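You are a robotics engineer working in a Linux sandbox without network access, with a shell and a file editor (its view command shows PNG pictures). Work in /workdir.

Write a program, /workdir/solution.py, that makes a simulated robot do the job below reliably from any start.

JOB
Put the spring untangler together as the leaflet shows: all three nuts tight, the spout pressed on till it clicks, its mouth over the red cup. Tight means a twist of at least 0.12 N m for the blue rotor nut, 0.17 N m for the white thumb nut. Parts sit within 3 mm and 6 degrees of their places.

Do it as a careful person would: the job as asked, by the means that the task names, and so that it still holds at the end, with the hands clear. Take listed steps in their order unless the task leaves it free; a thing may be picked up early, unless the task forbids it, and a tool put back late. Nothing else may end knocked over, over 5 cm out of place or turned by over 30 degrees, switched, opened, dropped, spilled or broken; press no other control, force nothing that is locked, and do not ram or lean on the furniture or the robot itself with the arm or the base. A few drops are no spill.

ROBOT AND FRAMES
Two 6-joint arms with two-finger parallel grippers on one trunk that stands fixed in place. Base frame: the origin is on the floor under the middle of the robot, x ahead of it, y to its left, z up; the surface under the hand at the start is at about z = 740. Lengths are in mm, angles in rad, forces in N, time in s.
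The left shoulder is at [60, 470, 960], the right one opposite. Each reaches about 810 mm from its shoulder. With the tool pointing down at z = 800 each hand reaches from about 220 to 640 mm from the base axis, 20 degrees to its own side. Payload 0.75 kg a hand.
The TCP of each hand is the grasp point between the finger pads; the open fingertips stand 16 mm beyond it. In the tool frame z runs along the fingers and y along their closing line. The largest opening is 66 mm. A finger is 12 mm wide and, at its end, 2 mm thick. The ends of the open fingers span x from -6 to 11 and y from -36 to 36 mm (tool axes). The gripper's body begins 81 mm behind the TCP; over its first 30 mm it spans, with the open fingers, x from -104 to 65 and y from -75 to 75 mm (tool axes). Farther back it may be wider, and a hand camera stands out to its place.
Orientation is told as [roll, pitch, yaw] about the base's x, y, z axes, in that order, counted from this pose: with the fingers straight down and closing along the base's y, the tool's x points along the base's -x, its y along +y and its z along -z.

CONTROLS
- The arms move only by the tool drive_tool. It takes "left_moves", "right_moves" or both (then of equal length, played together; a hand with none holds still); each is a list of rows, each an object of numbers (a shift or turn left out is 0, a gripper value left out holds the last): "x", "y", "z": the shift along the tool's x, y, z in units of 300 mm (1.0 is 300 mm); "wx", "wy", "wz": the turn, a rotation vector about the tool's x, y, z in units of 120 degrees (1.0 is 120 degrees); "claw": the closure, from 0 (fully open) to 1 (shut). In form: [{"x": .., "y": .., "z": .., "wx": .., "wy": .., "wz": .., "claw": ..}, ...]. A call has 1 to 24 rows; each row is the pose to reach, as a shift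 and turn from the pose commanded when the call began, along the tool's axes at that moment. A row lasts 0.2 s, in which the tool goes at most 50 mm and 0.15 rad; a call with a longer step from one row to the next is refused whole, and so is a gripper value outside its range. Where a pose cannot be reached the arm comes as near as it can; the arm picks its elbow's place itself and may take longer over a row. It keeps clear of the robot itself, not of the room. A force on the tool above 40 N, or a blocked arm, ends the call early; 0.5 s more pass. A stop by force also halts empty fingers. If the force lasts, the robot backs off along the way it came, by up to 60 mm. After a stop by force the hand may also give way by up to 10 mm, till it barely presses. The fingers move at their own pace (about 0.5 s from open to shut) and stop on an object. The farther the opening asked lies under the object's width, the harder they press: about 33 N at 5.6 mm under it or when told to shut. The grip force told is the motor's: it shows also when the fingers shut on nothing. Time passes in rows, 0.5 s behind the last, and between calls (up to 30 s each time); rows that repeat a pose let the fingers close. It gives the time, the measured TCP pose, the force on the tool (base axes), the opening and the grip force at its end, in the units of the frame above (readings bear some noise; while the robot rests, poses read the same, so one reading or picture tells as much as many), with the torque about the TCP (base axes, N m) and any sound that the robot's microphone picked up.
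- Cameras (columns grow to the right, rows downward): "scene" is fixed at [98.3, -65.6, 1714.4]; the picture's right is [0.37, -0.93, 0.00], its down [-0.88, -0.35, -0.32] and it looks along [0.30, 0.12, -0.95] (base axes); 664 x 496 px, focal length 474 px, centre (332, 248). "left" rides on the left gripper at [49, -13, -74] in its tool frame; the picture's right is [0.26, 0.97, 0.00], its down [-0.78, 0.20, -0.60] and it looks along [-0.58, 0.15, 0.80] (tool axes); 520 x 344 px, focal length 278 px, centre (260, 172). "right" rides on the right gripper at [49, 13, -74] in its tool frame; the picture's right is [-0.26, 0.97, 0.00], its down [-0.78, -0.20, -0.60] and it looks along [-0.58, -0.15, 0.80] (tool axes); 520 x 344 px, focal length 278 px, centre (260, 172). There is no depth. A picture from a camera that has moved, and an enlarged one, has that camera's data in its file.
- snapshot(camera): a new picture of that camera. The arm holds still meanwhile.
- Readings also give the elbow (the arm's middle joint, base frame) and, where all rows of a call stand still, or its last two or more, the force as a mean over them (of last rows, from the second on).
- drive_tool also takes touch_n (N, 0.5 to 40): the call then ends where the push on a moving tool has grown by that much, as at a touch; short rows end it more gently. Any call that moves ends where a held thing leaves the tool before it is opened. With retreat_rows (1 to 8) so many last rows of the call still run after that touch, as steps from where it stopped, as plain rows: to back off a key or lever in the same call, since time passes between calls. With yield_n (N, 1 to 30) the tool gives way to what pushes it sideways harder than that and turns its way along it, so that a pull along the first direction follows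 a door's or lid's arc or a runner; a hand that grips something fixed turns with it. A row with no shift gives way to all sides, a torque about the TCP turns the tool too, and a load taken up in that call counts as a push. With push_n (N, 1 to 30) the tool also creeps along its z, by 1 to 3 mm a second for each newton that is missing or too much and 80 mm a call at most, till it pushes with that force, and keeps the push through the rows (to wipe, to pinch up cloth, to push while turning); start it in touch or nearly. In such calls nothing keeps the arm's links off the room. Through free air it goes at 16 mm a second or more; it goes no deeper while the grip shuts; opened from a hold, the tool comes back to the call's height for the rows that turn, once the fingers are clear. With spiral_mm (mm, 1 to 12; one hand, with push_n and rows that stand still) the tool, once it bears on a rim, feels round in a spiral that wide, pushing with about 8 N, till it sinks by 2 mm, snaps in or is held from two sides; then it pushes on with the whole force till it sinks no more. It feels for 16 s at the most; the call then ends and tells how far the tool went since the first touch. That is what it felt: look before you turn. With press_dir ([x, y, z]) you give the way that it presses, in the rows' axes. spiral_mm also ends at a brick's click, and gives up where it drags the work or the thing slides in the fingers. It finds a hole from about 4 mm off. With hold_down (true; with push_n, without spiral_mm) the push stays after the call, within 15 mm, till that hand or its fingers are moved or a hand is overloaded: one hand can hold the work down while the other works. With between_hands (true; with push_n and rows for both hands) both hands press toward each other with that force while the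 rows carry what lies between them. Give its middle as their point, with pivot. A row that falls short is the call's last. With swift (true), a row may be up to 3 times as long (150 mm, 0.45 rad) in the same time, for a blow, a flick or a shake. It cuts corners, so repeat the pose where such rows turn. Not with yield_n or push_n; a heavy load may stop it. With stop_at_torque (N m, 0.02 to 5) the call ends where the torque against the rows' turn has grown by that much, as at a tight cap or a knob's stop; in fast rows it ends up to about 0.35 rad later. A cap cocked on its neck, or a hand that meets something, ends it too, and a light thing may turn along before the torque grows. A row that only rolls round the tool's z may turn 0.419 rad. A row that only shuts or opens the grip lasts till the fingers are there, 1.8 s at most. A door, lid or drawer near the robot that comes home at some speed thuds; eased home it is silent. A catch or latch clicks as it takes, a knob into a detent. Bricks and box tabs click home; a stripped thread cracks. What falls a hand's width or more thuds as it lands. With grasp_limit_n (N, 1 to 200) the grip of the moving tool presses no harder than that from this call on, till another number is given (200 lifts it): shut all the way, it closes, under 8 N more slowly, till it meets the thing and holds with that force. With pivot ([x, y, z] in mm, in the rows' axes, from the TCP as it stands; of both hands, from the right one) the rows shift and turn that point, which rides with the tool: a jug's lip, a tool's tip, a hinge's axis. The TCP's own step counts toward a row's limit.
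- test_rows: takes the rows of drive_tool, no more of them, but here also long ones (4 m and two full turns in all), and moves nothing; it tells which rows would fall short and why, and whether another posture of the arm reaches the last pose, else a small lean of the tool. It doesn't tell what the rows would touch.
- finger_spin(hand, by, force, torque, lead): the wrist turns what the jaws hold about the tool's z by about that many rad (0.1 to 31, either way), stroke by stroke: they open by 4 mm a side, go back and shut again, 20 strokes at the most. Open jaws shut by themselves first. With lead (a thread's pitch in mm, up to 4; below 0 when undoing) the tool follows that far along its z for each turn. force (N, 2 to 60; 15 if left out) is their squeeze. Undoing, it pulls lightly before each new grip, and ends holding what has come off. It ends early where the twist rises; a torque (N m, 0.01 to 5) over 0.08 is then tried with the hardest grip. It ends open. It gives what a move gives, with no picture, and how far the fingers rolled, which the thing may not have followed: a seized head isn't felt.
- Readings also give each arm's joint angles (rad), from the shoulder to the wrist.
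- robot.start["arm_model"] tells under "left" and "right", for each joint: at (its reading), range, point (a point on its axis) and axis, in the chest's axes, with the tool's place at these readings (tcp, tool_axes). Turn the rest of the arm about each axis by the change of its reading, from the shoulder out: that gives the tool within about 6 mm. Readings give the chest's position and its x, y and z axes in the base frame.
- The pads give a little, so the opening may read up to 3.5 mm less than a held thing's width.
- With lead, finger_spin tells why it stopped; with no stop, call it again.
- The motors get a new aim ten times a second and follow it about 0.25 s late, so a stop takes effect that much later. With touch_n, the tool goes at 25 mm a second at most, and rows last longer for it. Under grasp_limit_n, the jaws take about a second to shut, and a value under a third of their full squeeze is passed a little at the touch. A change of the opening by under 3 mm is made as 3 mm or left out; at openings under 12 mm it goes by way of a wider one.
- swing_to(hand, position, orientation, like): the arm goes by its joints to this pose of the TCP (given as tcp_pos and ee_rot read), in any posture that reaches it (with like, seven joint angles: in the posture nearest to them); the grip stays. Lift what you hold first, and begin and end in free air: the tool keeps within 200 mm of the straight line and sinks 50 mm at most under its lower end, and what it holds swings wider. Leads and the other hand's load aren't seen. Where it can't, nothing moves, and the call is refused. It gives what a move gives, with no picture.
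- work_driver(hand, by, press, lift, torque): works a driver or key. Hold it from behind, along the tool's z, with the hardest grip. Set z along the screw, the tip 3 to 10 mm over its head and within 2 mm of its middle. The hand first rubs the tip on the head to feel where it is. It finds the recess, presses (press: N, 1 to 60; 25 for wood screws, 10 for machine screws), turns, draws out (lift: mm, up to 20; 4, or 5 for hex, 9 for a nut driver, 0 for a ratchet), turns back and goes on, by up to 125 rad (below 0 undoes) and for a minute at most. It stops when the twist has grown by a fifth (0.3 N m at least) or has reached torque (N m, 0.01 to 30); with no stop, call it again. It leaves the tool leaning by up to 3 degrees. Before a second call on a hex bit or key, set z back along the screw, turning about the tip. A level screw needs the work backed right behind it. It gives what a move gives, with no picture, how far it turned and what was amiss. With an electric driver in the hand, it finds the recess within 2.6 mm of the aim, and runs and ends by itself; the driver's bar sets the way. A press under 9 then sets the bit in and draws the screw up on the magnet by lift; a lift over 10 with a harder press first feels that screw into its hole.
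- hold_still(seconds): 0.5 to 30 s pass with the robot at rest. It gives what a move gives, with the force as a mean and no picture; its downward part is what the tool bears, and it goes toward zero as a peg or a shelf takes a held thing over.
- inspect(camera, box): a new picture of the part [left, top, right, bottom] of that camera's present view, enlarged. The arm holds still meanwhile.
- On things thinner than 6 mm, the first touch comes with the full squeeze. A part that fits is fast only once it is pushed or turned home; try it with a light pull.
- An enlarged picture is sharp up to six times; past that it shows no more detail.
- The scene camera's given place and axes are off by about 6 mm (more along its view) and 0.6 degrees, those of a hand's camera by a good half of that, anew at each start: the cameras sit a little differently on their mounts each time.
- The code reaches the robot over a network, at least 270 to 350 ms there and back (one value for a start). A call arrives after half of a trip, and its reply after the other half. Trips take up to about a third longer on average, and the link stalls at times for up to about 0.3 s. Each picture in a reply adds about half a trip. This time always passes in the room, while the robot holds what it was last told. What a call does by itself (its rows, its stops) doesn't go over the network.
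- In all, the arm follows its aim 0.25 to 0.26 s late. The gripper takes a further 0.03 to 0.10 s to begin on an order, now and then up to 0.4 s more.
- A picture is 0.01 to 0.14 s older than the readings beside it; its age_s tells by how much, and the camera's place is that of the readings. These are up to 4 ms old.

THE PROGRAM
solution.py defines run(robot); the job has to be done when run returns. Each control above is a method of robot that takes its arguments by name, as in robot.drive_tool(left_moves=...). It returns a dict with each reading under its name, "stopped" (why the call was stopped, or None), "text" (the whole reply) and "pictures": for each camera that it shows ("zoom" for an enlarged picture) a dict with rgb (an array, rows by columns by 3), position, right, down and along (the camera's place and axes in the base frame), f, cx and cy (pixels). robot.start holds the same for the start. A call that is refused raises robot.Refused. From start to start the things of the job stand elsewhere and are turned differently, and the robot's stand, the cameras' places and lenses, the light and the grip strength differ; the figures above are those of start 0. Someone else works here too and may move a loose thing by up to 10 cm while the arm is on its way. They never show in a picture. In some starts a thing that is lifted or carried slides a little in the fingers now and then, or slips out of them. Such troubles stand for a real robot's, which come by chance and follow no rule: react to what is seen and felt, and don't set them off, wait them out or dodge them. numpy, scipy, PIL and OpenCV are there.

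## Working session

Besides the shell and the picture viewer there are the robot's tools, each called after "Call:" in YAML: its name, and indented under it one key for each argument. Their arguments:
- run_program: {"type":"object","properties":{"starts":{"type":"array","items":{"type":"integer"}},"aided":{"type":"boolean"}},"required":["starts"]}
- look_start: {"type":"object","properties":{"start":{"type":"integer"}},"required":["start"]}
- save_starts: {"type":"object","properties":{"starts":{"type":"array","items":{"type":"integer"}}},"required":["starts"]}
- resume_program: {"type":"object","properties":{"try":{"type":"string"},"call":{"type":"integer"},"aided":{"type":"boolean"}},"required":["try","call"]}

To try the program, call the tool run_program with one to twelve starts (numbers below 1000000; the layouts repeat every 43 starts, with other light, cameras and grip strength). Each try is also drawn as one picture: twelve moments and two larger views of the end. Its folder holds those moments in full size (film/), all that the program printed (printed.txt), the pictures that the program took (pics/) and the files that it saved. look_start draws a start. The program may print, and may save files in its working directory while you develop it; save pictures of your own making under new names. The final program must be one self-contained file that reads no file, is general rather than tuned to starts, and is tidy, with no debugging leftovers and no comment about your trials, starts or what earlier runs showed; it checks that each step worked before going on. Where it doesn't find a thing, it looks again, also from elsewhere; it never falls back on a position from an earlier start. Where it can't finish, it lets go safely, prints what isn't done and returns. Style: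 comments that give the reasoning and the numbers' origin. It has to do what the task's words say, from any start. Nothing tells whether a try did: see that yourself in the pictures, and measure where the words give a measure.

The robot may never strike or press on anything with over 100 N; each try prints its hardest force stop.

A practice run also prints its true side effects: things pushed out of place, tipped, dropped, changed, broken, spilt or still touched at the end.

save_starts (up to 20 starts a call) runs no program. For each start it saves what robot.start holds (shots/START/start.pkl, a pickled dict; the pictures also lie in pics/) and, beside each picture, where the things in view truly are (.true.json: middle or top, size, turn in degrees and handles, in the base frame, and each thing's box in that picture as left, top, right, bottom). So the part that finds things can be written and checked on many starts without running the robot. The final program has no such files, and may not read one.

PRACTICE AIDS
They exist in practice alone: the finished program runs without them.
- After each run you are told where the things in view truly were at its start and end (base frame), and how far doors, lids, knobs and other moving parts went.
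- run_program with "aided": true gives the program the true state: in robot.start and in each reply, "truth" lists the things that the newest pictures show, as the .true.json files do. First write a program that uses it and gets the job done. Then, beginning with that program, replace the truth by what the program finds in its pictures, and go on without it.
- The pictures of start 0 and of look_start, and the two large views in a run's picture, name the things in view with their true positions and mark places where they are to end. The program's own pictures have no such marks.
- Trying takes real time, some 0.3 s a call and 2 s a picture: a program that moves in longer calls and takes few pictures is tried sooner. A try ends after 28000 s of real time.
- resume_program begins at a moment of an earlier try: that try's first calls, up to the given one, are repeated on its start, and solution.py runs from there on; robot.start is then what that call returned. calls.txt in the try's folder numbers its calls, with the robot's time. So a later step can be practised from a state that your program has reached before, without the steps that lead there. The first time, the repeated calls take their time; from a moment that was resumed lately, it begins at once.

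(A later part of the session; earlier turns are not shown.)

```bash
cd /workdir && cat src/65_hands.py
```

```text
# -------------------------------------------------------------------------- handling the parts

HOVER = 55.0                                          # how far before a grip the hand looks


class Grip:
    """A hold, turned about the part's axis, for one arm: G is the tool in the part's frame."""

    def __init__(self, cost, arm, hold, G):
        self.cost, self.arm, self.hold, self.G = cost, arm, hold, G


@lru_cache(maxsize=None)
def usable_holds(name):
    """The holds at which the open gripper clears the part itself, also on the way in."""
    room = Room(skin(name))
    return [hold for hold in HOLDS[name]
            if all(room.clearance(backed(hold.G, d), gripper(hold.opening)) > 1.5
                   for d in (0, 12, 30))]


def lies_on(upper, lower):
    """Whether one loose part reaches over another."""
    above, below = (apply(part.T, skin(part.name)) for part in (upper, lower))
    over = cKDTree(below[:, :2]).query(above[:, :2])[0] < 1.5
    under = cKDTree(above[:, :2]).query(below[:, :2])[0] < 1.5
    return over.sum() > 40 and above[over, 2].mean() > below[under, 2].mean() + 3


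class Hands(Bench):
    """Picking things up, setting them down and passing them from hand to hand."""

    def grips(self, part, T, room, holds=None, turns=None, lift=45.0, arms=None):
        """The best way for each arm and hold to have the part at T, cheapest first."""
        grips = []
        for arm, hold in product(arms or self.arms.values(), holds or usable_holds(part.name)):
            tools = [(strain(arm, T @ S @ hold.G)[0], T @ S @ hold.G) for S in turns or part.same
                     if (T @ S @ hold.G)[2, 2] < -0.5]
            best, cloud = (np.inf, None), gripper(hold.opening)
            for cost, tool in sorted(tools, key=lambda t: t[0]):
                if cost >= best[0]:
                    break
                ways = [backed(tool, HOVER), raised(tool, lift)]
                cost = max(cost, *(strain(arm, way)[0] for way in ways))
                if cost >= best[0] or above_table(tool, cloud) < 1.2:
                    continue
                clear = room.clearance(tool, cloud)
                for way in [backed(tool, 20), raised(tool, 20), *ways]:
                    clear = min(clear, room.clearance(way, cloud)) if clear > 2.5 else clear
                if clear > 2.5:
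                    best = min(best, (cost + (7 / clear) ** 2, tool), key=lambda t: t[0])
            if best[1] is not None:
                grips.append(Grip(best[0] + hold.cost, arm, hold, inv(T) @ best[1]))
        return sorted(grips, key=lambda grip: grip.cost)

    def carried(self, part, grip, T, room, turns, lift):
        """The best of T's turns for a part that is held with this grip; None if none will do."""
        grips = self.grips(part, T, room, [grip.hold.slid(grip.G)], turns, lift, [grip.arm])
        return T @ grips[0].G @ inv(grip.G) if grips else None

    def grip_of(self, arm):
        part, H = arm.holding
        return Grip(0.0, arm, part.hold, inv(H))

    # Picking up and setting down.

    def reach_for(self, part, grip):
        """Puts the open fingers round a thing, looking at it twice on the way."""
        arm, hold = grip.arm, grip.hold
        wide = self.room().clearance(backed(part.T @ grip.G, HOVER), gripper(WIDEST)) > 6
        opening = WIDEST if wide else hold.opening
        arm.open_to(min(opening, max(arm.opening, hold.opening)), grasp_limit_n=200)
        self.travel(arm, backed(part.T @ grip.G, HOVER))
        if abs(arm.opening - opening) > 2:
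            arm.open_to(opening)
        self.clutter.carve(self.rig.snapshot(arm.hand))
        self.look_at(arm, part, 4.0)
        if min(self.room([part]).clearance(part.T @ grip.G, gripper(hold.opening)) - 1.0,
               above_table(part.T @ grip.G, gripper(hold.opening))) < 0:
            raise Trouble(f"there is no room for the fingers at the {part.name}")
        arm.open_to(hold.opening)
        if norm(gap(arm.tool(), backed(part.T @ grip.G, HOVER))[:3]) > 25:
            self.travel(arm, backed(part.T @ grip.G, HOVER))
        self.slide(arm, backed(part.T @ grip.G, 22))
        arm.home_in(backed(part.T @ grip.G, 22), across=1.5, height=4, degrees=1.5)
        self.look_at(arm, part, 1.0)
        if norm(gap(arm.tool(), backed(part.T @ grip.G, 22))[:3]) > 20:
            raise Trouble(f"the hand has lost its way to the {part.name}")
        self.slide(arm, backed(part.T @ grip.G, 2), speed=5.0)
        arm.home_in(part.T @ grip.G, (0, 0, 10), across=0.9 if "nut" in part.name else 1.2,
                    height=1.2, degrees=1.2)

    def close(self, arm, part, hold):
        arm.open_to(0, grasp_limit_n=GRIP_LIMIT.get(part.name, 200))
        # The pads give, so the opening reads up to 3.5 mm less than the width.
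        if not max(0.8, hold.width - 5) < arm.opening < hold.width + 3:
            arm.open_to(hold.opening, grasp_limit_n=200)
            self.back_off(arm)
            raise Trouble(f"the fingers didn't close on the {part.name} as they should")

    def pick_up(self, part, grip):
        """From the table or out of the other hand."""
        arm, giver = grip.arm, self.holder(part)
        self.reach_for(part, grip)
        self.close(arm, part, grip.hold)
        H = inv(arm.tool()) @ part.T
        H[1, 3] -= apply(H @ grip.G, (0, 0, 10))[1]                    # closing has centred it
        if giver:
            self.let_go(giver)
        arm.holding, part.hold = (part, H), grip.hold
        if giver:
            self.back_off(giver)
        else:
            self.slide(arm, raised(arm.tool(), 40), speed=8.0)
        self.measure_held(arm)

    def let_go(self, arm):
        part, H = arm.holding
        part.T, arm.holding = arm.tool() @ H, None
        arm.open_to(part.hold.opening, grasp_limit_n=200)

    def back_off(self, arm):
        self.slide(arm, backed(arm.tool(), 20), speed=5.0)
        if arm.joints(backed(arm.tool(), HOVER - 20)) is not None:
            self.slide(arm, backed(arm.tool(), HOVER - 20))

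    def set_down(self, arm, T):
        part = arm.holding[0]
        self.travel(arm, raised(T, 30) @ inv(arm.holding[1]))
        self.measure_held(arm)
        self.slide(arm, raised(T, 5) @ inv(arm.holding[1]), speed=6.0)
        arm.home_in(raised(T, 4) @ inv(arm.holding[1]), across=3, height=3, degrees=1.5)
        self.lower(arm, T @ inv(arm.holding[1]))
        self.let_go(arm)
        part.T = levelled(part.name, part.T)
        self.back_off(arm)
        self.look_at(arm, part, 3.0)

    # Moving parts about on the table.

    def spot(self, part, grip, takers):
        """A free place to which this grip can take a part, and where one of the takers (if any
        are named) can get at it. A part that has fallen over is set upright on the way."""
        name, room = part.name, self.room([part])
        taken = np.vstack([room.tree.data, self.reserved])
        free = self.clutter.depth(self.clutter.levels > 0)[::3, ::3].ravel()
        xy = self.clutter.xy[::3, ::3].reshape(-1, 2)
        size = max(np.ptp(skin(name)[:, :2], axis=0)) / 2
        space = np.min([cKDTree(taken[:, :2]).query(xy)[0], free + 15,
                        cKDTree(taken[taken[:, 2] > TABLE + 60, :2]).query(xy)[0] - 15], 0) - size
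        far, stretch = (np.min([np.linalg.norm(xy - SHOULDER[a.hand][:2], axis=1) for a in arms], 0)
                        for arms in (takers or [grip.arm], [grip.arm]))
        cost = ((30 / space.clip(1)) ** 2 + ((far - 520).clip(0) / 35) ** 2
                + ((stretch - 520).clip(0) / 70) ** 2 + ((260 - xy[:, 0]).clip(0) / 20) ** 2
                + np.linalg.norm(xy - part.T[:2, 3], axis=1) / 500)
        # Failing all else, it is let go just as it hangs in the hand.
        for rest in RESTS[name] + [laid(name, part.T)] * (not takers):
            usual = rest is RESTS[name][0] and name != "spout"
            holds = [hold for hold in usable_holds(name) if hold.fits == usual]
            turns = [inv(rest) @ S @ rest @ own for S in ROUND
                     for own in (part.same[::2] if abs(rest[2, 2]) < 0.99 else ROUND[:1])]
            tried = []
            for k in np.argsort(cost):
                if len(tried) == 14 or space[k] < 10:
                    break
                if all(norm(xy[k] - at) > 28 for at in tried):
                    tried.append(xy[k])
                    T = self.carried(part, grip, flat(*xy[k]) @ rest, room, turns, 30)
                    if T is not None and (not takers or self.grips(part, T, room, holds, arms=takers)):
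                        return T
        return None

    def shift(self, part, takers):
        """Moves a loose part to a free spot, if possible one where a taker can get at it.
        Tells whether there was a way."""
        self.uncover(part)
        for grip in self.grips(part, part.T, self.room([part]))[:8]:
            if self.spot(part, grip, takers) is not None:
                log(f"  moving the {part.name} with the {grip.arm.hand} hand")
                self.pick_up(part, grip)
                self.put_away(grip.arm, takers)
                return True
        return False

    def put_away(self, arm, takers):
        part, H = arm.holding
        part.T = arm.tool() @ H
        for wanted in (takers, []):
            T = self.spot(part, self.grip_of(arm), wanted)
            if T is not None:
                return self.set_down(arm, T)
        raise Trouble(f"there is nowhere to set the {part.name} down")

    def takers(self, part, B=None):
        """The arm that is to take a part from the table when the base stands at B."""
        at = apply(self.base.T if B is None else B, part.place[:3, 3])
        arm = min(self.arms.values(), key=lambda arm: norm((at - SHOULDER[arm.hand])[:2]))
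        return [self.other(arm) if part.name == "spout" else arm]

    def clear_away(self, part, B=None):
        return self.shift(part, self.takers(part, B)) or self.shift(part, [])

    def uncover(self, part):
        for other in self.loose():
            if other is not part and lies_on(other, part) and not self.clear_away(other):
                raise Trouble(f"the {other.name} can't be taken off the {part.name}")

    def make_room(self, part):
        """Moves a neighbour without which the part could be gripped."""
        for other in sorted(self.loose(), key=lambda p: norm((p.T - part.T)[:3, 3]))[1:4]:
            if self.grips(part, part.T, self.room([part, other])) and self.clear_away(other):
                return True
        return False

    # From hand to hand.

    def meeting(self, given, placings):
        """The other hand's best grip on a part that is held with `given`, and the part's pose in
        the air for that; None if the two hands would be in each other's way."""
        giver, best = given.arm, (np.inf, None, None)
        there = Room(*(apply(backed(given.G, d), gripper(given.hold.opening)[:, :3]) for d in (0, 25)))
        for grip in placings:
            clear = min(there.clearance(backed(grip.G, d), gripper(grip.hold.opening))
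                        for d in (0, 25, HOVER))
            if grip.arm is giver or clear < 4:
                continue
            # The hands lean toward each other alike, each from its own side.
            down = unit(given.G[:3, 2] + grip.G[:3, 2])
            across = unit(given.G[:3, 2] - grip.G[:3, 2]) * MIRROR[giver.hand]
            R = np.array([np.cross(down, across), across, -down])
            for _ in range(60):
                T = pose(self.rng.uniform((280, -70, 1000), (420, 70, 1070)),
                         turn(self.rng.normal(size=3) * (0.15, 0.3, 0.5)) @ R)
                cost = (grip.cost + (10 / clear) ** 2 + 0.25 * sum(
                    strain(g.arm, backed(T @ g.G, d))[0] for g in (given, grip) for d in (0, HOVER)))
                if cost < best[0]:
                    best = cost, grip, T
        return best

    def hand_over(self, part, giver, placings):
        _, grip, T = self.meeting(self.grip_of(giver), placings)
        if grip is None:
            return self.put_away(giver, self.takers(part))
        log(f"  passing the {part.name} to the {grip.arm.hand} hand")
        self.travel(giver, T @ inv(giver.holding[1]))
        self.measure_held(giver)
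        part.T = giver.tool() @ giver.holding[1]
        self.pick_up(part, grip)
```

```bash
cd /workdir && cat src/70_job.py; cat dev/debug.py; cat dev/exp5.py
```

```text
# ------------------------------------------------------------------------------------- the job

# Farthest from a shoulder, along the table, that the upright tool works over the rods' tips.
UPRIGHT_REACH = 552.0
# The task asks for 0.12 and 0.17 N m. The wrist's friction takes up to 0.1 N m of what its motor
# reads, and the rest is margin.
TWIST = {"blue nut": 0.28, "white nut": 0.34}
# A nut slides down its rod to this height over its seat; there the thread, of 1 mm pitch, takes it.
THREAD, PITCH = 5.8, 1.0
# Where a part is tried, round the place that the pictures give for it.
PECKS = [np.zeros(3)] * 4 + [rz(2.4 * k) @ (0.7 + 0.1 * k, 0, 0) for k in range(8)]


class Job(Bench):
    # Calibration.

    def viewpoints(self, arm, count):
        """Postures, as unlike as can be, from which the base shows between the fingers."""
        rng, target = np.random.default_rng(0), apply(self.base.T, (34, 0, 70))
        mount, room, found = camera_mount(arm.hand), self.room(), []
        ray = mount[:3, :3] @ unit((0, -0.22, 1))
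        while len(found) < 120:
            eye = rng.uniform((240, -330, 1030), (560, 330, 1160))
            R, sight = rz(rng.uniform(-PI, PI)) @ DOWN, unit(target - eye)
            axis = np.cross(R @ ray, sight)
            R = turn(unit(axis) * np.arccos(R @ ray @ sight)) @ R
            T = pose(eye - R @ mount[:3, 3], R)
            cost, q = strain(arm, T)
            if cost < 6 and T[2, 3] > 970 and room.clearance(T, gripper(WIDEST), 45) > 40:
                found.append(q)
        found = np.array(found)
        scaled = found / found.std(0)
        chosen = [0]
        while len(chosen) < count:
            chosen.append(np.linalg.norm(scaled[:, None] - scaled[chosen], axis=2).min(1).argmax())
        return [arm.tool(q) for q in sorted(found[chosen], key=lambda q: q[5])]

    def calibrate(self, scene_views):
        """Each hand camera looks at the base from eight sides, and at its own fingers."""
        base_views, finger_views, wide = list(scene_views), [], []
        for arm in self.arms.values():
            for k, T in enumerate(self.viewpoints(arm, 8)):
                self.travel(arm, T)
                arm.open_to((WIDEST, 48)[k % 2])
                picture = self.rig.snapshot(arm.hand)
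                wide.append(picture)
                blinds, picture.blinds = picture.blinds, []
                tool = arm.tool(picture.q)
                found = fit([picture], [(fingers_shape(picture.opening), np.eye(4))], tool,
                            seen_from(picture.pose, tool, 4, 0.3) + spread(0.01, 0.01))
                picture.blinds = blinds
                if found.edges > 0.85:
                    finger_views.append((picture, inv(picture.pose) @ found.T, found.information))
                cov = seen_from(tool, self.base.T, 7, 2.5) + spread(3, 0.5)
                found = fit([picture], alone("base"), self.base.T, cov)
                picture.cache.clear()
                picture = self.rig.close_up(arm.hand, apply(found.T, skin("base")[::50]), 10)
                if found.edges > 0.5 and picture:
                    found = fit([picture], alone("base"), found.T,
                                np.linalg.inv(0.1 * found.information + np.linalg.inv(cov)))
                    picture.cache.clear()
                    if found.edges > 0.55:
                        base_views.append((picture, inv(picture.pose) @ found.T, found.information))
            if sum(view[0].camera == arm.hand for view in base_views) < 5:
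                raise Trouble(f"the {arm.hand} camera doesn't make out the base")
        self.base.T, misses = self.rig.calibrate(base_views, finger_views, self.base.T)
        log(f"calibrated on {len(base_views)} + {len(finger_views)} views, misses "
            f"{np.median(misses):.1f} to {misses.max():.1f}")
        for picture in wide:
            self.rig.place(picture)
        return wide

    # Moving parts about on the table.

    def fitter(self, part, B):
        """The arm that is nearest to the part's place when the base stands at B."""
        at = apply(B, part.place[:3, 3])
        return min(self.arms.values(), key=lambda arm: norm((at - SHOULDER[arm.hand])[:2]))

    def spot(self, part, arm, G, takers):
        """A free place on the table for a part that `arm` has at G, within a taker's reach."""
        room, hold = self.room([part]), Hold(np.zeros(3), UP, UP, part.hold.width)
        hold.G = G
        taken = np.vstack([room.tree.data, self.reserved])
        free = self.clutter.depth(self.clutter.levels > 0)[::3, ::3].ravel()
        xy = self.clutter.xy[::3, ::3].reshape(-1, 2)
        tall = taken[:, 2] > TABLE + 60
        size = max(np.ptp(skin(part.name)[:, :2], axis=0)) / 2
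        space = np.minimum(cKDTree(taken[:, :2]).query(xy)[0], free + 15) - size
        space = np.minimum(space, cKDTree(taken[tall, :2]).query(xy)[0] - size - 15)
        far = np.min([np.linalg.norm(xy - SHOULDER[a.hand][:2], axis=1) for a in takers], axis=0)
        stretch = np.linalg.norm(xy - SHOULDER[arm.hand][:2], axis=1)
        cost = ((30 / space.clip(1)) ** 2 + ((far - 520).clip(0) / 35) ** 2
                + ((stretch - 520).clip(0) / 70) ** 2 + ((260 - xy[:, 0]).clip(0) / 20) ** 2
                + np.linalg.norm(xy - part.T[:2, 3], axis=1) / 500)
        nearest = min(RESTS[part.name], key=lambda rest: abs(rest[2, 2] - part.T[2, 2])
                      + (part.name == "spout") * abs(rest[2, 1] - part.T[2, 1]))
        same = nearest if part.name == "spout" else laid(part.name, levelled(part.name, part.T))
        for rest in [same] if part.name == "spout" else [RESTS[part.name][0], same]:
            turns, tried = [inv(rest) @ S @ rest for S in ROUND], []
            for k in np.argsort(cost):
                if len(tried) == 14 or space[k] < 12:
                    break
                if any(norm(xy[k] - at) < 28 for at in tried):
                    continue
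                tried.append(xy[k])
                T = flat(*xy[k]) @ rest
                for grip in self.grips(part, T, room, [hold], turns, 30, [arm]):
                    T = T @ grip.G @ inv(G)
                    holds = [h for h in usable_holds(part.name)
                             if h.fits != (part.name == "spout") or rest is not RESTS[part.name][0]]
                    if self.grips(part, T, room, holds, arms=takers):
                        return T
        return None

    def shift(self, part, takers):
        """Moves a loose part to a free spot where one of the takers can get at it."""
        for grip in self.grips(part, part.T, self.room([part]))[:8]:
            part.hold = grip.hold
            if self.spot(part, grip.arm, grip.G, takers) is not None:
                break
        else:
            raise Trouble(f"there is no way to move the {part.name}")
        log(f"moving the {part.name} with the {grip.arm.hand} hand")
        was = part.T
        self.pick_up(part, grip)
        T = self.spot(part, grip.arm, inv(grip.arm.holding[1]), takers)
        self.set_down(grip.arm, was if T is None else T)

    # Drawing the base into reach.

    def overreach(self, B):
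        """How far the places that need an upright tool lie beyond the nearer arm's reach."""
        places = apply(B, [(0, ROD_Y, 0), (0, -ROD_Y, 0), (SPIGOT_X, 0, 0), (0, 0, 0)])[:, :2]
        far = np.min([np.linalg.norm(places - at[:2], axis=1) for at in SHOULDER.values()], axis=0)
        return far.max() - UPRIGHT_REACH

    def plan_drag(self):
        """The grip, the base's new pose, and the loose parts that would be in its way."""
        B = self.base.T

        def distance(points, shift):
            local = apply(inv(pose(shift) @ B), points)[:, :2]
            return np.linalg.norm(local - local.clip(PLATE.min(0), PLATE.max(0)), axis=1).min()

        def in_way(points, shift, passing, final):
            now = distance(points, np.zeros(3)) - 1.5
            return (distance(points, shift) < min(final, now) or any(
                distance(points, t * shift) < min(passing, now) for t in (0.15, 0.35, 0.55, 0.8)))
        fixed = self.room([self.base, *self.loose()]).tree.data
        fixed = fixed[np.linalg.norm(fixed[:, :2] - B[:2, 3], axis=1) < 400][::3]
        loose = [(p, apply(p.T, skin(p.name)[::7])) for p in self.loose()]
        plans = []
        for shift in np.mgrid[-260:61:12, -220:221:12, 0:1].reshape(3, -1).T.astype(float):
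            over = self.overreach(pose(shift) @ B)
            if -45 < over < -8 and not in_way(fixed, shift, 14, 14):
                blockers = [p for p, points in loose if in_way(points, shift, 12, 20)]
                plans.append((len(blockers) + norm(shift) / 90 + over / 40, shift, blockers))
        grips = self.grips(self.base, B, self.room([self.base]), lift=0)
        best = (np.inf,)
        for cost, shift, blockers in sorted(plans, key=lambda plan: plan[0])[:60]:
            room = self.room([self.base, *blockers])
            for grip in grips:
                if cost + 0.4 * grip.cost >= best[0]:
                    break
                tools = [pose(t * shift) @ B @ grip.G for t in (0.3, 0.7, 1.15)]
                tools.append(backed(tools[-1], HOVER))
                worst = max(grip.cost, *(strain(grip.arm, T)[0] for T in tools))
                if cost + 0.4 * worst < best[0] and all(
                        room.clearance(T, gripper(grip.hold.opening)) > 6 for T in tools):
                    best = cost + 0.4 * worst, grip, pose(shift) @ B, blockers
        if len(best) == 1:
            raise Trouble("there is no way to draw the base into reach")
        return best[1:]

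    def drag(self, grip, goal):
        """The base weighs more than a hand may lift, but it slides with 10 to 20 N."""
        arm = grip.arm
        self.reach_for(self.base, grip)
        self.close(arm, self.base, grip.hold)
        H = inv(arm.tool()) @ self.base.T
        shift = (goal[:3, 3] - self.base.T[:3, 3]) * (1, 1, 0)
        end, way = pose(shift) @ arm.tool(), unit(shift)
        for lead in (6, 12, 18, 24):                  # the soft arm trails its aim under the load
            reply = arm.slide(pose(lead * way) @ end, speed=6.0)
            if reply["stopped"] or (end[:3, 3] - arm.tool()[:3, 3]) @ way < 4:
                break
        arm.relax()
        moved = arm.tool() @ H
        self.base.T = flat(*moved[:2, 3], yaw_of(moved), self.base.T[2, 3])
        arm.open_to(grip.hold.opening)
        self.back_off(arm)
        self.check_base(arm, 4.0)

    def check_base(self, arm, shift):
        if not (self.look_at_base(arm, shift) and self.look_at_base(arm, 0.7)):
            raise Lost("the base isn't where it was")

    def draw_base_near(self):
        while self.overreach(self.base.T) > 0:
            grip, goal, blockers = self.plan_drag()
            log(f"drawing the base by {(goal - self.base.T)[:2, 3].round()} mm with the "
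                f"{grip.arm.hand} hand, past {[p.name for p in blockers]}")
            plate = np.mgrid[-66:135:8, -70:71:8, 0:100:99].reshape(3, -1).T
            self.reserved = np.vstack([apply(blend(self.base.T, goal, t), plate)
                                       for t in np.linspace(0, 1, 6)])
            for part in blockers:
                taker = self.fitter(part, goal)
                self.shift(part, [self.other(taker) if part.name == "spout" else taker])
            self.reserved = np.zeros((0, 3))
            self.drag(grip, goal)

    # Fitting a part.

    def placings(self, part):
        holds = [hold for hold in usable_holds(part.name) if hold.fits]
        return self.grips(part, self.base.T @ part.place, self.room([part]), holds, part.turns,
                          part.entry + 12)

    def fetch(self, part):
        """Gets the part into a hand that can fit it; returns that arm."""
        for _ in range(4):
            placings = {(grip.arm, grip.hold): grip.cost for grip in self.placings(part)}
            if not placings:
                raise Trouble(f"no hand can get to the place of the {part.name}")
            grips = [grip for grip in self.grips(part, part.T, self.room([part]),
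                                                 list({hold for _, hold in placings}))
                     if (grip.arm, grip.hold) in placings]
            if grips:
                grip = min(grips, key=lambda grip: grip.cost + placings[grip.arm, grip.hold])
                self.pick_up(part, grip)
                return grip.arm
            self.shift(part, list({arm for arm, _ in placings}))
        raise Trouble(f"the {part.name} doesn't get to a hand that can fit it")

    def put_on(self, part, arm, depth=0.0):
        """Brings the held part over its place and lowers it to `depth` above that.

        The hand strays by up to 1.5 mm on its way down, more than the holes allow. So where the
        part comes to rest too high, it is lifted a little and tried again, later also round about.
        """
        T = self.carried(arm, self.base.T @ part.place, self.room(), part.turns, part.entry + 12)
        place = inv(self.base.T) @ T

        def tool(height, aside=np.zeros(3)):
            return pose(aside + height * UP) @ self.base.T @ place @ inv(arm.holding[1])

        def height():
            return (arm.tool() @ arm.holding[1] - self.base.T @ place)[2, 3]
        self.travel(arm, tool(part.entry + 16 if part.name != "drum" else 45))
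        rest = part.entry
        for k, aside in enumerate(PECKS):
            if k % 3 == 0:
                self.measure_held(arm)
                self.look_at_base(arm, 1.0)
            self.slide(arm, tool(rest + 4), speed=6.0)
            ok = arm.home_in(tool(rest + 2.5, aside), arm.holding[1][:3, 3], across=0.5, height=1.5, degrees=1.2,
                        tries=10)
            e0 = gap(self.base.T @ place, arm.tool() @ arm.holding[1])
            ok2 = arm.dip(height() - max(rest - 3, depth + 1))
            e1 = gap(self.base.T @ place, arm.tool() @ arm.holding[1])
            if ok2:
                self.lower(arm, tool(depth))
            rest = height()
            log("  peck", ok, e0[:3], ok2, e1[:3], gap(self.base.T @ place, arm.tool() @ arm.holding[1])[:3])
            if rest < depth + 2.2:
                return rest
        self.slide(arm, tool(part.entry + 16), speed=6.0)
        raise Trouble(f"the {part.name} doesn't go on")

    def seat(self, part, arm, T=None, shift=1.5, height=4.0, degrees=2.5):
        """How a part on the base sits, as a six-vector from its place; None if it doesn't show."""
        place = self.base.T @ part.place
        T = place if T is None else T
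        cov = spread([shift, shift, height], [degrees, degrees, max(degrees, 0.1)])
        found = self.sight(arm, part, T, spinless(part, cov))
        return gap(place, found.T) if found.count >= 20 and found.edges > 0.42 else None

    # Nuts.

    def stroke(self, part, arm):
        """The wrist's angles between which the fingers, opened round a nut, keep clear."""
        points = self.room([part]).tree.data
        room = Room(points[points[:, 2] > arm.tool()[2, 3] - FINGER_TIP + 6])
        angles = np.arange(-2.8, 2.81, 0.1)
        cloud = gripper(part.hold.width + 6)
        clear = np.array([room.clearance(arm.tool(np.r_[arm.q[:5], a]), cloud) for a in angles])
        runs, count = ndimage.label(clear > min(8.0, clear.max() - 1))
        run = runs[np.argmin(np.where(runs > 0, abs(angles - arm.q[5]), np.inf))]
        # After three quarters of a turn each new grip centres the hand across the last one.
        return angles[runs == run][:48][[0, -1]][::MIRROR[arm.hand]]

    def tighten(self, part, arm):
        """Turns on in small steps with the hardest grip; True once the twist has held."""
        arm.open_to(0, grasp_limit_n=200)
        twists, start = [0.0], arm.aim[5]
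        while abs(arm.aim[5] - start) < 1.2:
            # The wrist winds up by 11 N m to the radian, so the last steps are the finest.
            missing = TWIST[part.name] - twists[-1]
            arm.roll_to(arm.aim[5] + MIRROR[arm.hand] * np.clip(missing / 4, 0.012, 0.04))
            twists.append(arm.twist())
            if min(twists[-2:]) > TWIST[part.name]:
                log(f"  tightened to {twists[-1]:.2f} N m", np.array(twists))
                return True
        return False

    def screw(self, part, arm, height, stop_short=0.0):
        """Turns a nut down from `height` over its seat, stroke by stroke, until it is `stop_short`
        over it or else tight. Ends with open fingers, and tells whether it got there."""
        first, last = self.stroke(part, arm)
        opening, done = part.hold.width + 6, False
        steer, start = np.linalg.inv(jacobian(arm.hand, arm.q + arm.errors[:6])), height
        posture, sink = arm.q + steer[:, 3:] @ np.cross(arm.tool()[:3, 2], -UP), steer[:, 2]
        arm.holding, trim = None, np.zeros(6)
        arm.relax()
        while not done and height > -4:
            before, end = arm.aim[5], last
            if stop_short and (height - stop_short) * 2 * PI / PITCH < abs(last - before):
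                end, done = before + MIRROR[arm.hand] * (height - stop_short) * 2 * PI / PITCH, True
            # A light grip slips at about 0.2 N m, so a late stop does the thread no harm.
            seated = arm.roll_to(end, 0, grasp_limit_n=15, stop_at_torque=0.1)["stopped"]
            height -= PITCH * max(abs(arm.q[5] - before), 0.5) / (2 * PI)
            if abs(arm.opening - part.hold.width) > 3.5:
                done = False
                break
            goal = posture + sink * (max(height, 0) - start)
            # The strokes shake the joints loose, so they drift; the aim is trimmed against that.
            trim = np.clip(trim + 0.4 * (goal - arm.q), -STICKING - SCATTER, STICKING + SCATTER)
            self.checked(arm, arm.roll_to(first, opening, goal - sag(goal) + trim))
            if not stop_short and (seated or height < -2):
                done = self.tighten(part, arm)
                arm.open_to(opening)
        arm.open_to(opening, grasp_limit_n=200)
        return done

    def take_nut_again(self, part):
        """Puts the open fingers round a nut that is on its rod; returns the arm and its height."""
        holds = [hold for hold in HOLDS[part.name] if hold.fits]
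        grips = self.grips(part, self.base.T @ part.place, self.room([part]), holds)
        if not grips:
            raise Trouble(f"no hand can get to the {part.name}")
        arm, part.hold = grips[0].arm, grips[0].hold
        arm.open_to(part.hold.opening)
        self.travel(arm, backed(self.base.T @ part.place @ grips[0].G, HOVER))
        self.check_base(arm, 2.0)
        seat = self.seat(part, arm, shift=0.5, degrees=0.3)
        if seat is None:
            raise Lost(f"the {part.name} isn't on its rod")
        tool = self.base.T @ part.place @ pose(seat[:3]) @ grips[0].G
        self.slide(arm, backed(tool, 20))
        arm.home_in(backed(tool, 20), across=2, height=4, degrees=1.5)
        self.slide(arm, backed(tool, 1), speed=5.0)
        arm.home_in(tool, (0, 0, 10), across=0.9, height=1.8, degrees=1.2)
        return arm, seat[2]


# ============================================================ development only
import pickle, time, os, sys, traceback
np.set_printoptions(suppress=True, linewidth=200, precision=2)
NAMES = {'untangler base': 'base', 'orange rotor': 'rotor', 'clear drum': 'drum', 'black drum lid': 'lid', 'red catch cup': 'cup',
         'yellow funnel': 'funnel', 'blue rotor nut': 'blue nut', 'white thumb nut': 'white nut', 'grey outlet spout': 'spout', 'peg board': 'board'}
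DBG = dict(n=0, truth=[], fits=0, t=0, trace=open('trace.txt', 'w'), t0=time.time(), rec=[])
def tr(*a): print('[%d]' % DBG['n'], *a, file=DBG['trace'], flush=True)
def log(*a): print('[%d t%.0f r%.0f]' % (DBG['n'], DBG['t'], time.time() - DBG['t0']), *a, flush=True); tr('#', *a)
_call = Rig.call
def call(self, name, **k):
    r = _call(self, name, **k); DBG['n'] += 1; DBG['t'] = r.get('t', DBG['t'])
    if r.get('truth'): DBG['truth'] = r['truth']
    for h, a in self.arms.items():
        if h + '_moves' in k or k.get('hand') == h:
            T = a.tool(); tr(name[:5], h[0], len(k.get(h + '_moves', [])), T[:3, 3].round(1), 'F', a.force, 'M', a.torque, 'o', a.opening, r.get(h + '_finger_force'),
                             {x: y for x, y in k.items() if 'moves' not in x} or '', r['stopped'] or '')
    head = r['text'].split('\nt:')[0] if not r['text'].startswith('t:') else ''
    extra = [l for l in r['text'].split('\n') if not l.startswith(('t:', 'left', 'right', 'chest', 'truth', 'taken')) and 'times;' not in l and l.strip()]
    if extra and name not in ('snapshot', 'inspect'): tr('   TEXT', ' | '.join(extra)[:600])
    return r
Rig.call = call
_fit = fit
def fit(pictures, body, prior, cov, others=(), **k):
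    t0 = time.time(); f = _fit(pictures, body, prior, cov, others, **k); p = pictures[0]
    name = next((n for n, s in SHAPES.items() if s is body[0][0]), 'fingers')
    if DBG.get('quiet'): return f
    g = gap(prior, f.T); DBG['fits'] += 1
    tr('   fit', name, p.camera, 'f%d' % p.f, 'e%.2f p%.2f n%d' % (f.edges, f.paint, f.count), g[:3], g[3:] / DEG, f.T[:3, 3], '%.1fs' % (time.time() - t0))
    im = p.rgb.copy()
    for u in Sight(p, body, f.T, others).uv.round().astype(int): im[u[1], u[0]] = (255, 0, 255)
    os.makedirs('fits', exist_ok=True); cv2.imwrite('fits/%04d_%s.jpg' % (DBG['n'], name.replace(' ', '')), im[..., ::-1], [1, 92])
    if DBG.get('keep') and name not in ('fingers',):
        import copy; q = copy.copy(p); q.cache = {}; nm = {id(s): n for n, s in SHAPES.items()}
        q = dict(q.__dict__); q['blinds'] = [(nm.get(id(s), p.opening), A) for s, A in p.blinds]
        DBG['rec'].append((DBG['n'], name, q, [(nm[id(s)], A) for s, A in body], f.T, prior, cov, [(nm[id(s)], A) for s, A in others]))
    return f
def true_pose(t):
    name = NAMES[t['name']]; R = rz(t['yaw'] * DEG)
    if name == 'base': return pose(np.array([*t['centre'][:2], 740]) - R @ [34, 0, 0], R)
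    return pose((*t['centre'][:2], t['foot_top_z'][0]), R)
def show_truth(job, *names):
    ts = [t for t in DBG['truth'] if t['name'] in NAMES]; b = [t for t in ts if NAMES[t['name']] == 'base']
    for t in ts:
        if NAMES[t['name']] in names and b: log('   TRUE', NAMES[t['name']], apply(inv(true_pose(b[0])), t['centre']).round(1), 'tilt', t['tilt'], 'z', np.array(t['foot_top_z']) - 740, 'yaw', t['yaw'] - b[0]['yaw'])
def stub_survey(job):
    for arm in job.arms.values(): arm.follow(np.linspace(arm.q, arm.joints(PARKED[arm.hand]), 8)[1:])
    p = job.rig.snapshot('scene'); truth = [t for t in DBG['truth'] if t['name'] in NAMES]; job.clutter.carve(p)
    job.base.T = true_pose([t for t in truth if NAMES[t['name']] == 'base'][0]); B0 = job.base.T
    z = job.rig.close_up('scene', apply(B0, skin('base')[::50]), 20)
    f = fit([z], alone('base'), B0, seen_from(z.told, B0, 6, .6) + spread(1, 1)); job.clutter.explain(apply(B0, skin('base')))
    wide = job.calibrate([(z, inv(z.pose) @ f.T, f.information)]); job.rig.place(p); job.clutter = Clutter()
    for w in [p] + wide: job.clutter.carve(w); w.cache.clear()
    E = job.base.T @ inv(B0)
    for t in truth:
        if NAMES[t['name']] in ('base', 'spout'): continue
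        part = next(q for q in job.parts + [job.board] if q.name == NAMES[t['name']] and q.T is None); part.T = levelled(part.name, E @ true_pose(t))
    for q, T in job.things(): job.clutter.explain(apply(T, skin(q.name)))
def draw_map(job, name):
    im = np.zeros((620, 1120, 3), np.uint8); P = job.room().tree.data[1:]; P = P[np.argsort(P[:, 2])]
    u, v = (520 - P[:, 1]).astype(int).clip(0, 1117), (760 - P[:, 0]).astype(int).clip(0, 617)
    c = cv2.applyColorMap(((P[:, 2] - 740).clip(0, 255)).astype(np.uint8)[:, None], cv2.COLORMAP_TURBO)[:, 0]
    for a, b in product((0, 1, 2), repeat=2): im[v + a, u + b] = c
    cv2.imwrite(name, im)
def finish():
    if DBG['rec']: pickle.dump(DBG['rec'], open('fits.pkl', 'wb'))
class _P(pickle.Pickler):
    def persistent_id(self, o):
        if o is DBG.get('robot'): return ('robot',)
        if isinstance(o, type) and globals().get(o.__name__) is o and o.__module__ == Job.__module__: return ('g', o.__name__)
        if isinstance(o, Shape): return next((('shape', n) for n, s in SHAPES.items() if s is o), None)
        if isinstance(o, Hold): return next((('hold', n, i) for n, hs in HOLDS.items() for i, h in enumerate(hs) if h is o), None)
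class _U(pickle.Unpickler):
    def persistent_load(self, k):
        return DBG['robot'] if k[0] == 'robot' else globals()[k[1]] if k[0] == 'g' else SHAPES[k[1]] if k[0] == 'shape' else HOLDS[k[1]][min(k[2], len(HOLDS[k[1]]) - 1)]
def checkpoint(job):
    DBG['robot'] = job.rig.robot
    for p in list(job.rig.lenses.values()) + list(getattr(job, 'views', [])): p.cache.clear()
    _P(open('state_%d.pkl' % DBG['n'], 'wb')).dump(job)
def restore(robot, run, n):
    DBG['robot'] = robot; DBG['n'] = n
    return _U(open('/workdir/runs/%s/state_%d.pkl' % (run, n), 'rb')).load()
DBG['homes'] = []
_home, _play = Arm.home_in, Arm.play
def play(self, aims, *a, **k):
    q, aim = self.q.copy(), self.aim.copy(); r = _play(self, aims, *a, **k)
    if DBG.get('homing') is not None: DBG['homing'].append((q, aim, self.aim.copy(), self.q.copy()))
    return r
def home_in(self, T, *a, **k):
    DBG['homing'] = []; ok = _home(self, T, *a, **k)
    DBG['homes'].append((DBG['n'], self.hand, self.joints(T, self.q), ok, a, k, DBG['homing'])); tr('   home', ok, len(DBG['homing'])); DBG['homing'] = None
    pickle.dump(DBG['homes'], open('homes.pkl', 'wb')); return ok
Arm.play, Arm.home_in = play, home_in
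DBG['moves'] = []
_follow = Arm.follow
def follow(self, path, *a, **k):
    q0, aim0 = self.q.copy(), self.aim.copy(); r = _follow(self, path, *a, **k)
    DBG['moves'].append((DBG['n'], self.hand, q0, aim0, np.array(path), self.aim.copy(), self.q.copy(), r['stopped'], sys._getframe(1).f_code.co_name, sys._getframe(3).f_code.co_name))
    pickle.dump(DBG['moves'], open('moves.pkl', 'wb')); return r
Arm.follow = follow
def run(robot):
    rig = Rig(robot)
    for arm in rig.arms.values(): arm.follow(np.linspace(arm.q, arm.joints(PARKED[arm.hand]), 8)[1:])
    out = dict(wide=rig.call('snapshot', camera='scene')['pictures']['scene'], tiles={})
    h, w = out['wide']['rgb'].shape[:2]
    for i, j in product(range(4), repeat=2):
        box = [i * w // 4, j * h // 4, (i + 1) * w // 4, (j + 1) * h // 4]
        out['tiles'][i, j] = rig.call('inspect', camera='scene', box=box)['pictures']['zoom']
    out['truth'] = robot.start.get('truth'); out['start'] = dict(robot.start)
    pickle.dump(out, open('mosaic.pkl', 'wb'))
```

```bash
cd /workdir; ls dev; cat dev/exp4.py
```

```text
an1.py
an2.py
an3.py
an4.py
base0.py
cal1.pkl
cal1.py
cal2.py
cal3.pkl
cal3.py
cal4.py
debug.py
err1.pkl
err4.pkl
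err8.pkl
exp1.py
exp2.py
exp3.py
exp4.py
exp5.py
fake.py
fing0.py
fing1.py
fit0.py
geo1.pkl
geo1.py
geo2.pkl
geo2.py
geo3.py
lag1.py
lib.py
load10.py
sh.py
t1.py
t2.py
t3.py
t4.py
t5.py
tr.sh
def run(robot):
    rig = Rig(robot); rng = np.random.default_rng(1); rec = []
    for arm in rig.arms.values(): arm.follow(np.linspace(arm.q, arm.joints(PARKED[arm.hand]), 8)[1:])
    for arm in rig.arms.values():
        s = MIRROR[arm.hand]
        def step(d, n=1, tag=''):
            q, aim = arm.q.copy(), arm.aim.copy(); arm.play(list(np.linspace(aim, aim + d, n + 1)[1:])); rec.append((arm.hand, tag, q, aim, arm.aim.copy(), arm.q.copy()))
        for r, a, z in ((420, 0.7, 960), (545, 0.75, 950), (500, 0.25, 900), (350, 0.3, 860)):
            T = pose((60 + r * np.cos(a), -s * (470 - r * np.sin(a)), z), rz(rng.uniform(-1, 1)) @ DOWN)
            if s > 0 and z < 940: T[2, 3] = 930
            arm.follow(np.linspace(arm.q, arm.joints(T), 8)[1:])
            band = np.array([.004, .017, .008, .004, .006, .005])
            for sg in (1, -1, 1, -1):
                step(sg * (2 * band + 0.02) * (1, 1, -1, 1, 1, 1), 4, 'edge')
            step(band * (1, 1, -1, 1, 1, 1), 1, 'centre')
            for k in range(2): step(np.zeros(6), 1, 'null')
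            for k in range(4): step(np.array([0, 0.02 if k == 0 else 0.006, 0, 0, 0, 0]), 2, 'down')
            step(np.array([0, -0.052, 0, 0, 0, 0]), 3, 'up'); step(np.array([0, 0.052, 0, 0, 0, 0]), 3, 'down2'); step(np.array([0, -0.052, 0, 0, 0, 0]), 3, 'up')
        arm.follow(np.linspace(arm.q, arm.joints(PARKED[arm.hand]), 8)[1:])
    pickle.dump(rec, open('rec.pkl', 'wb'))
```

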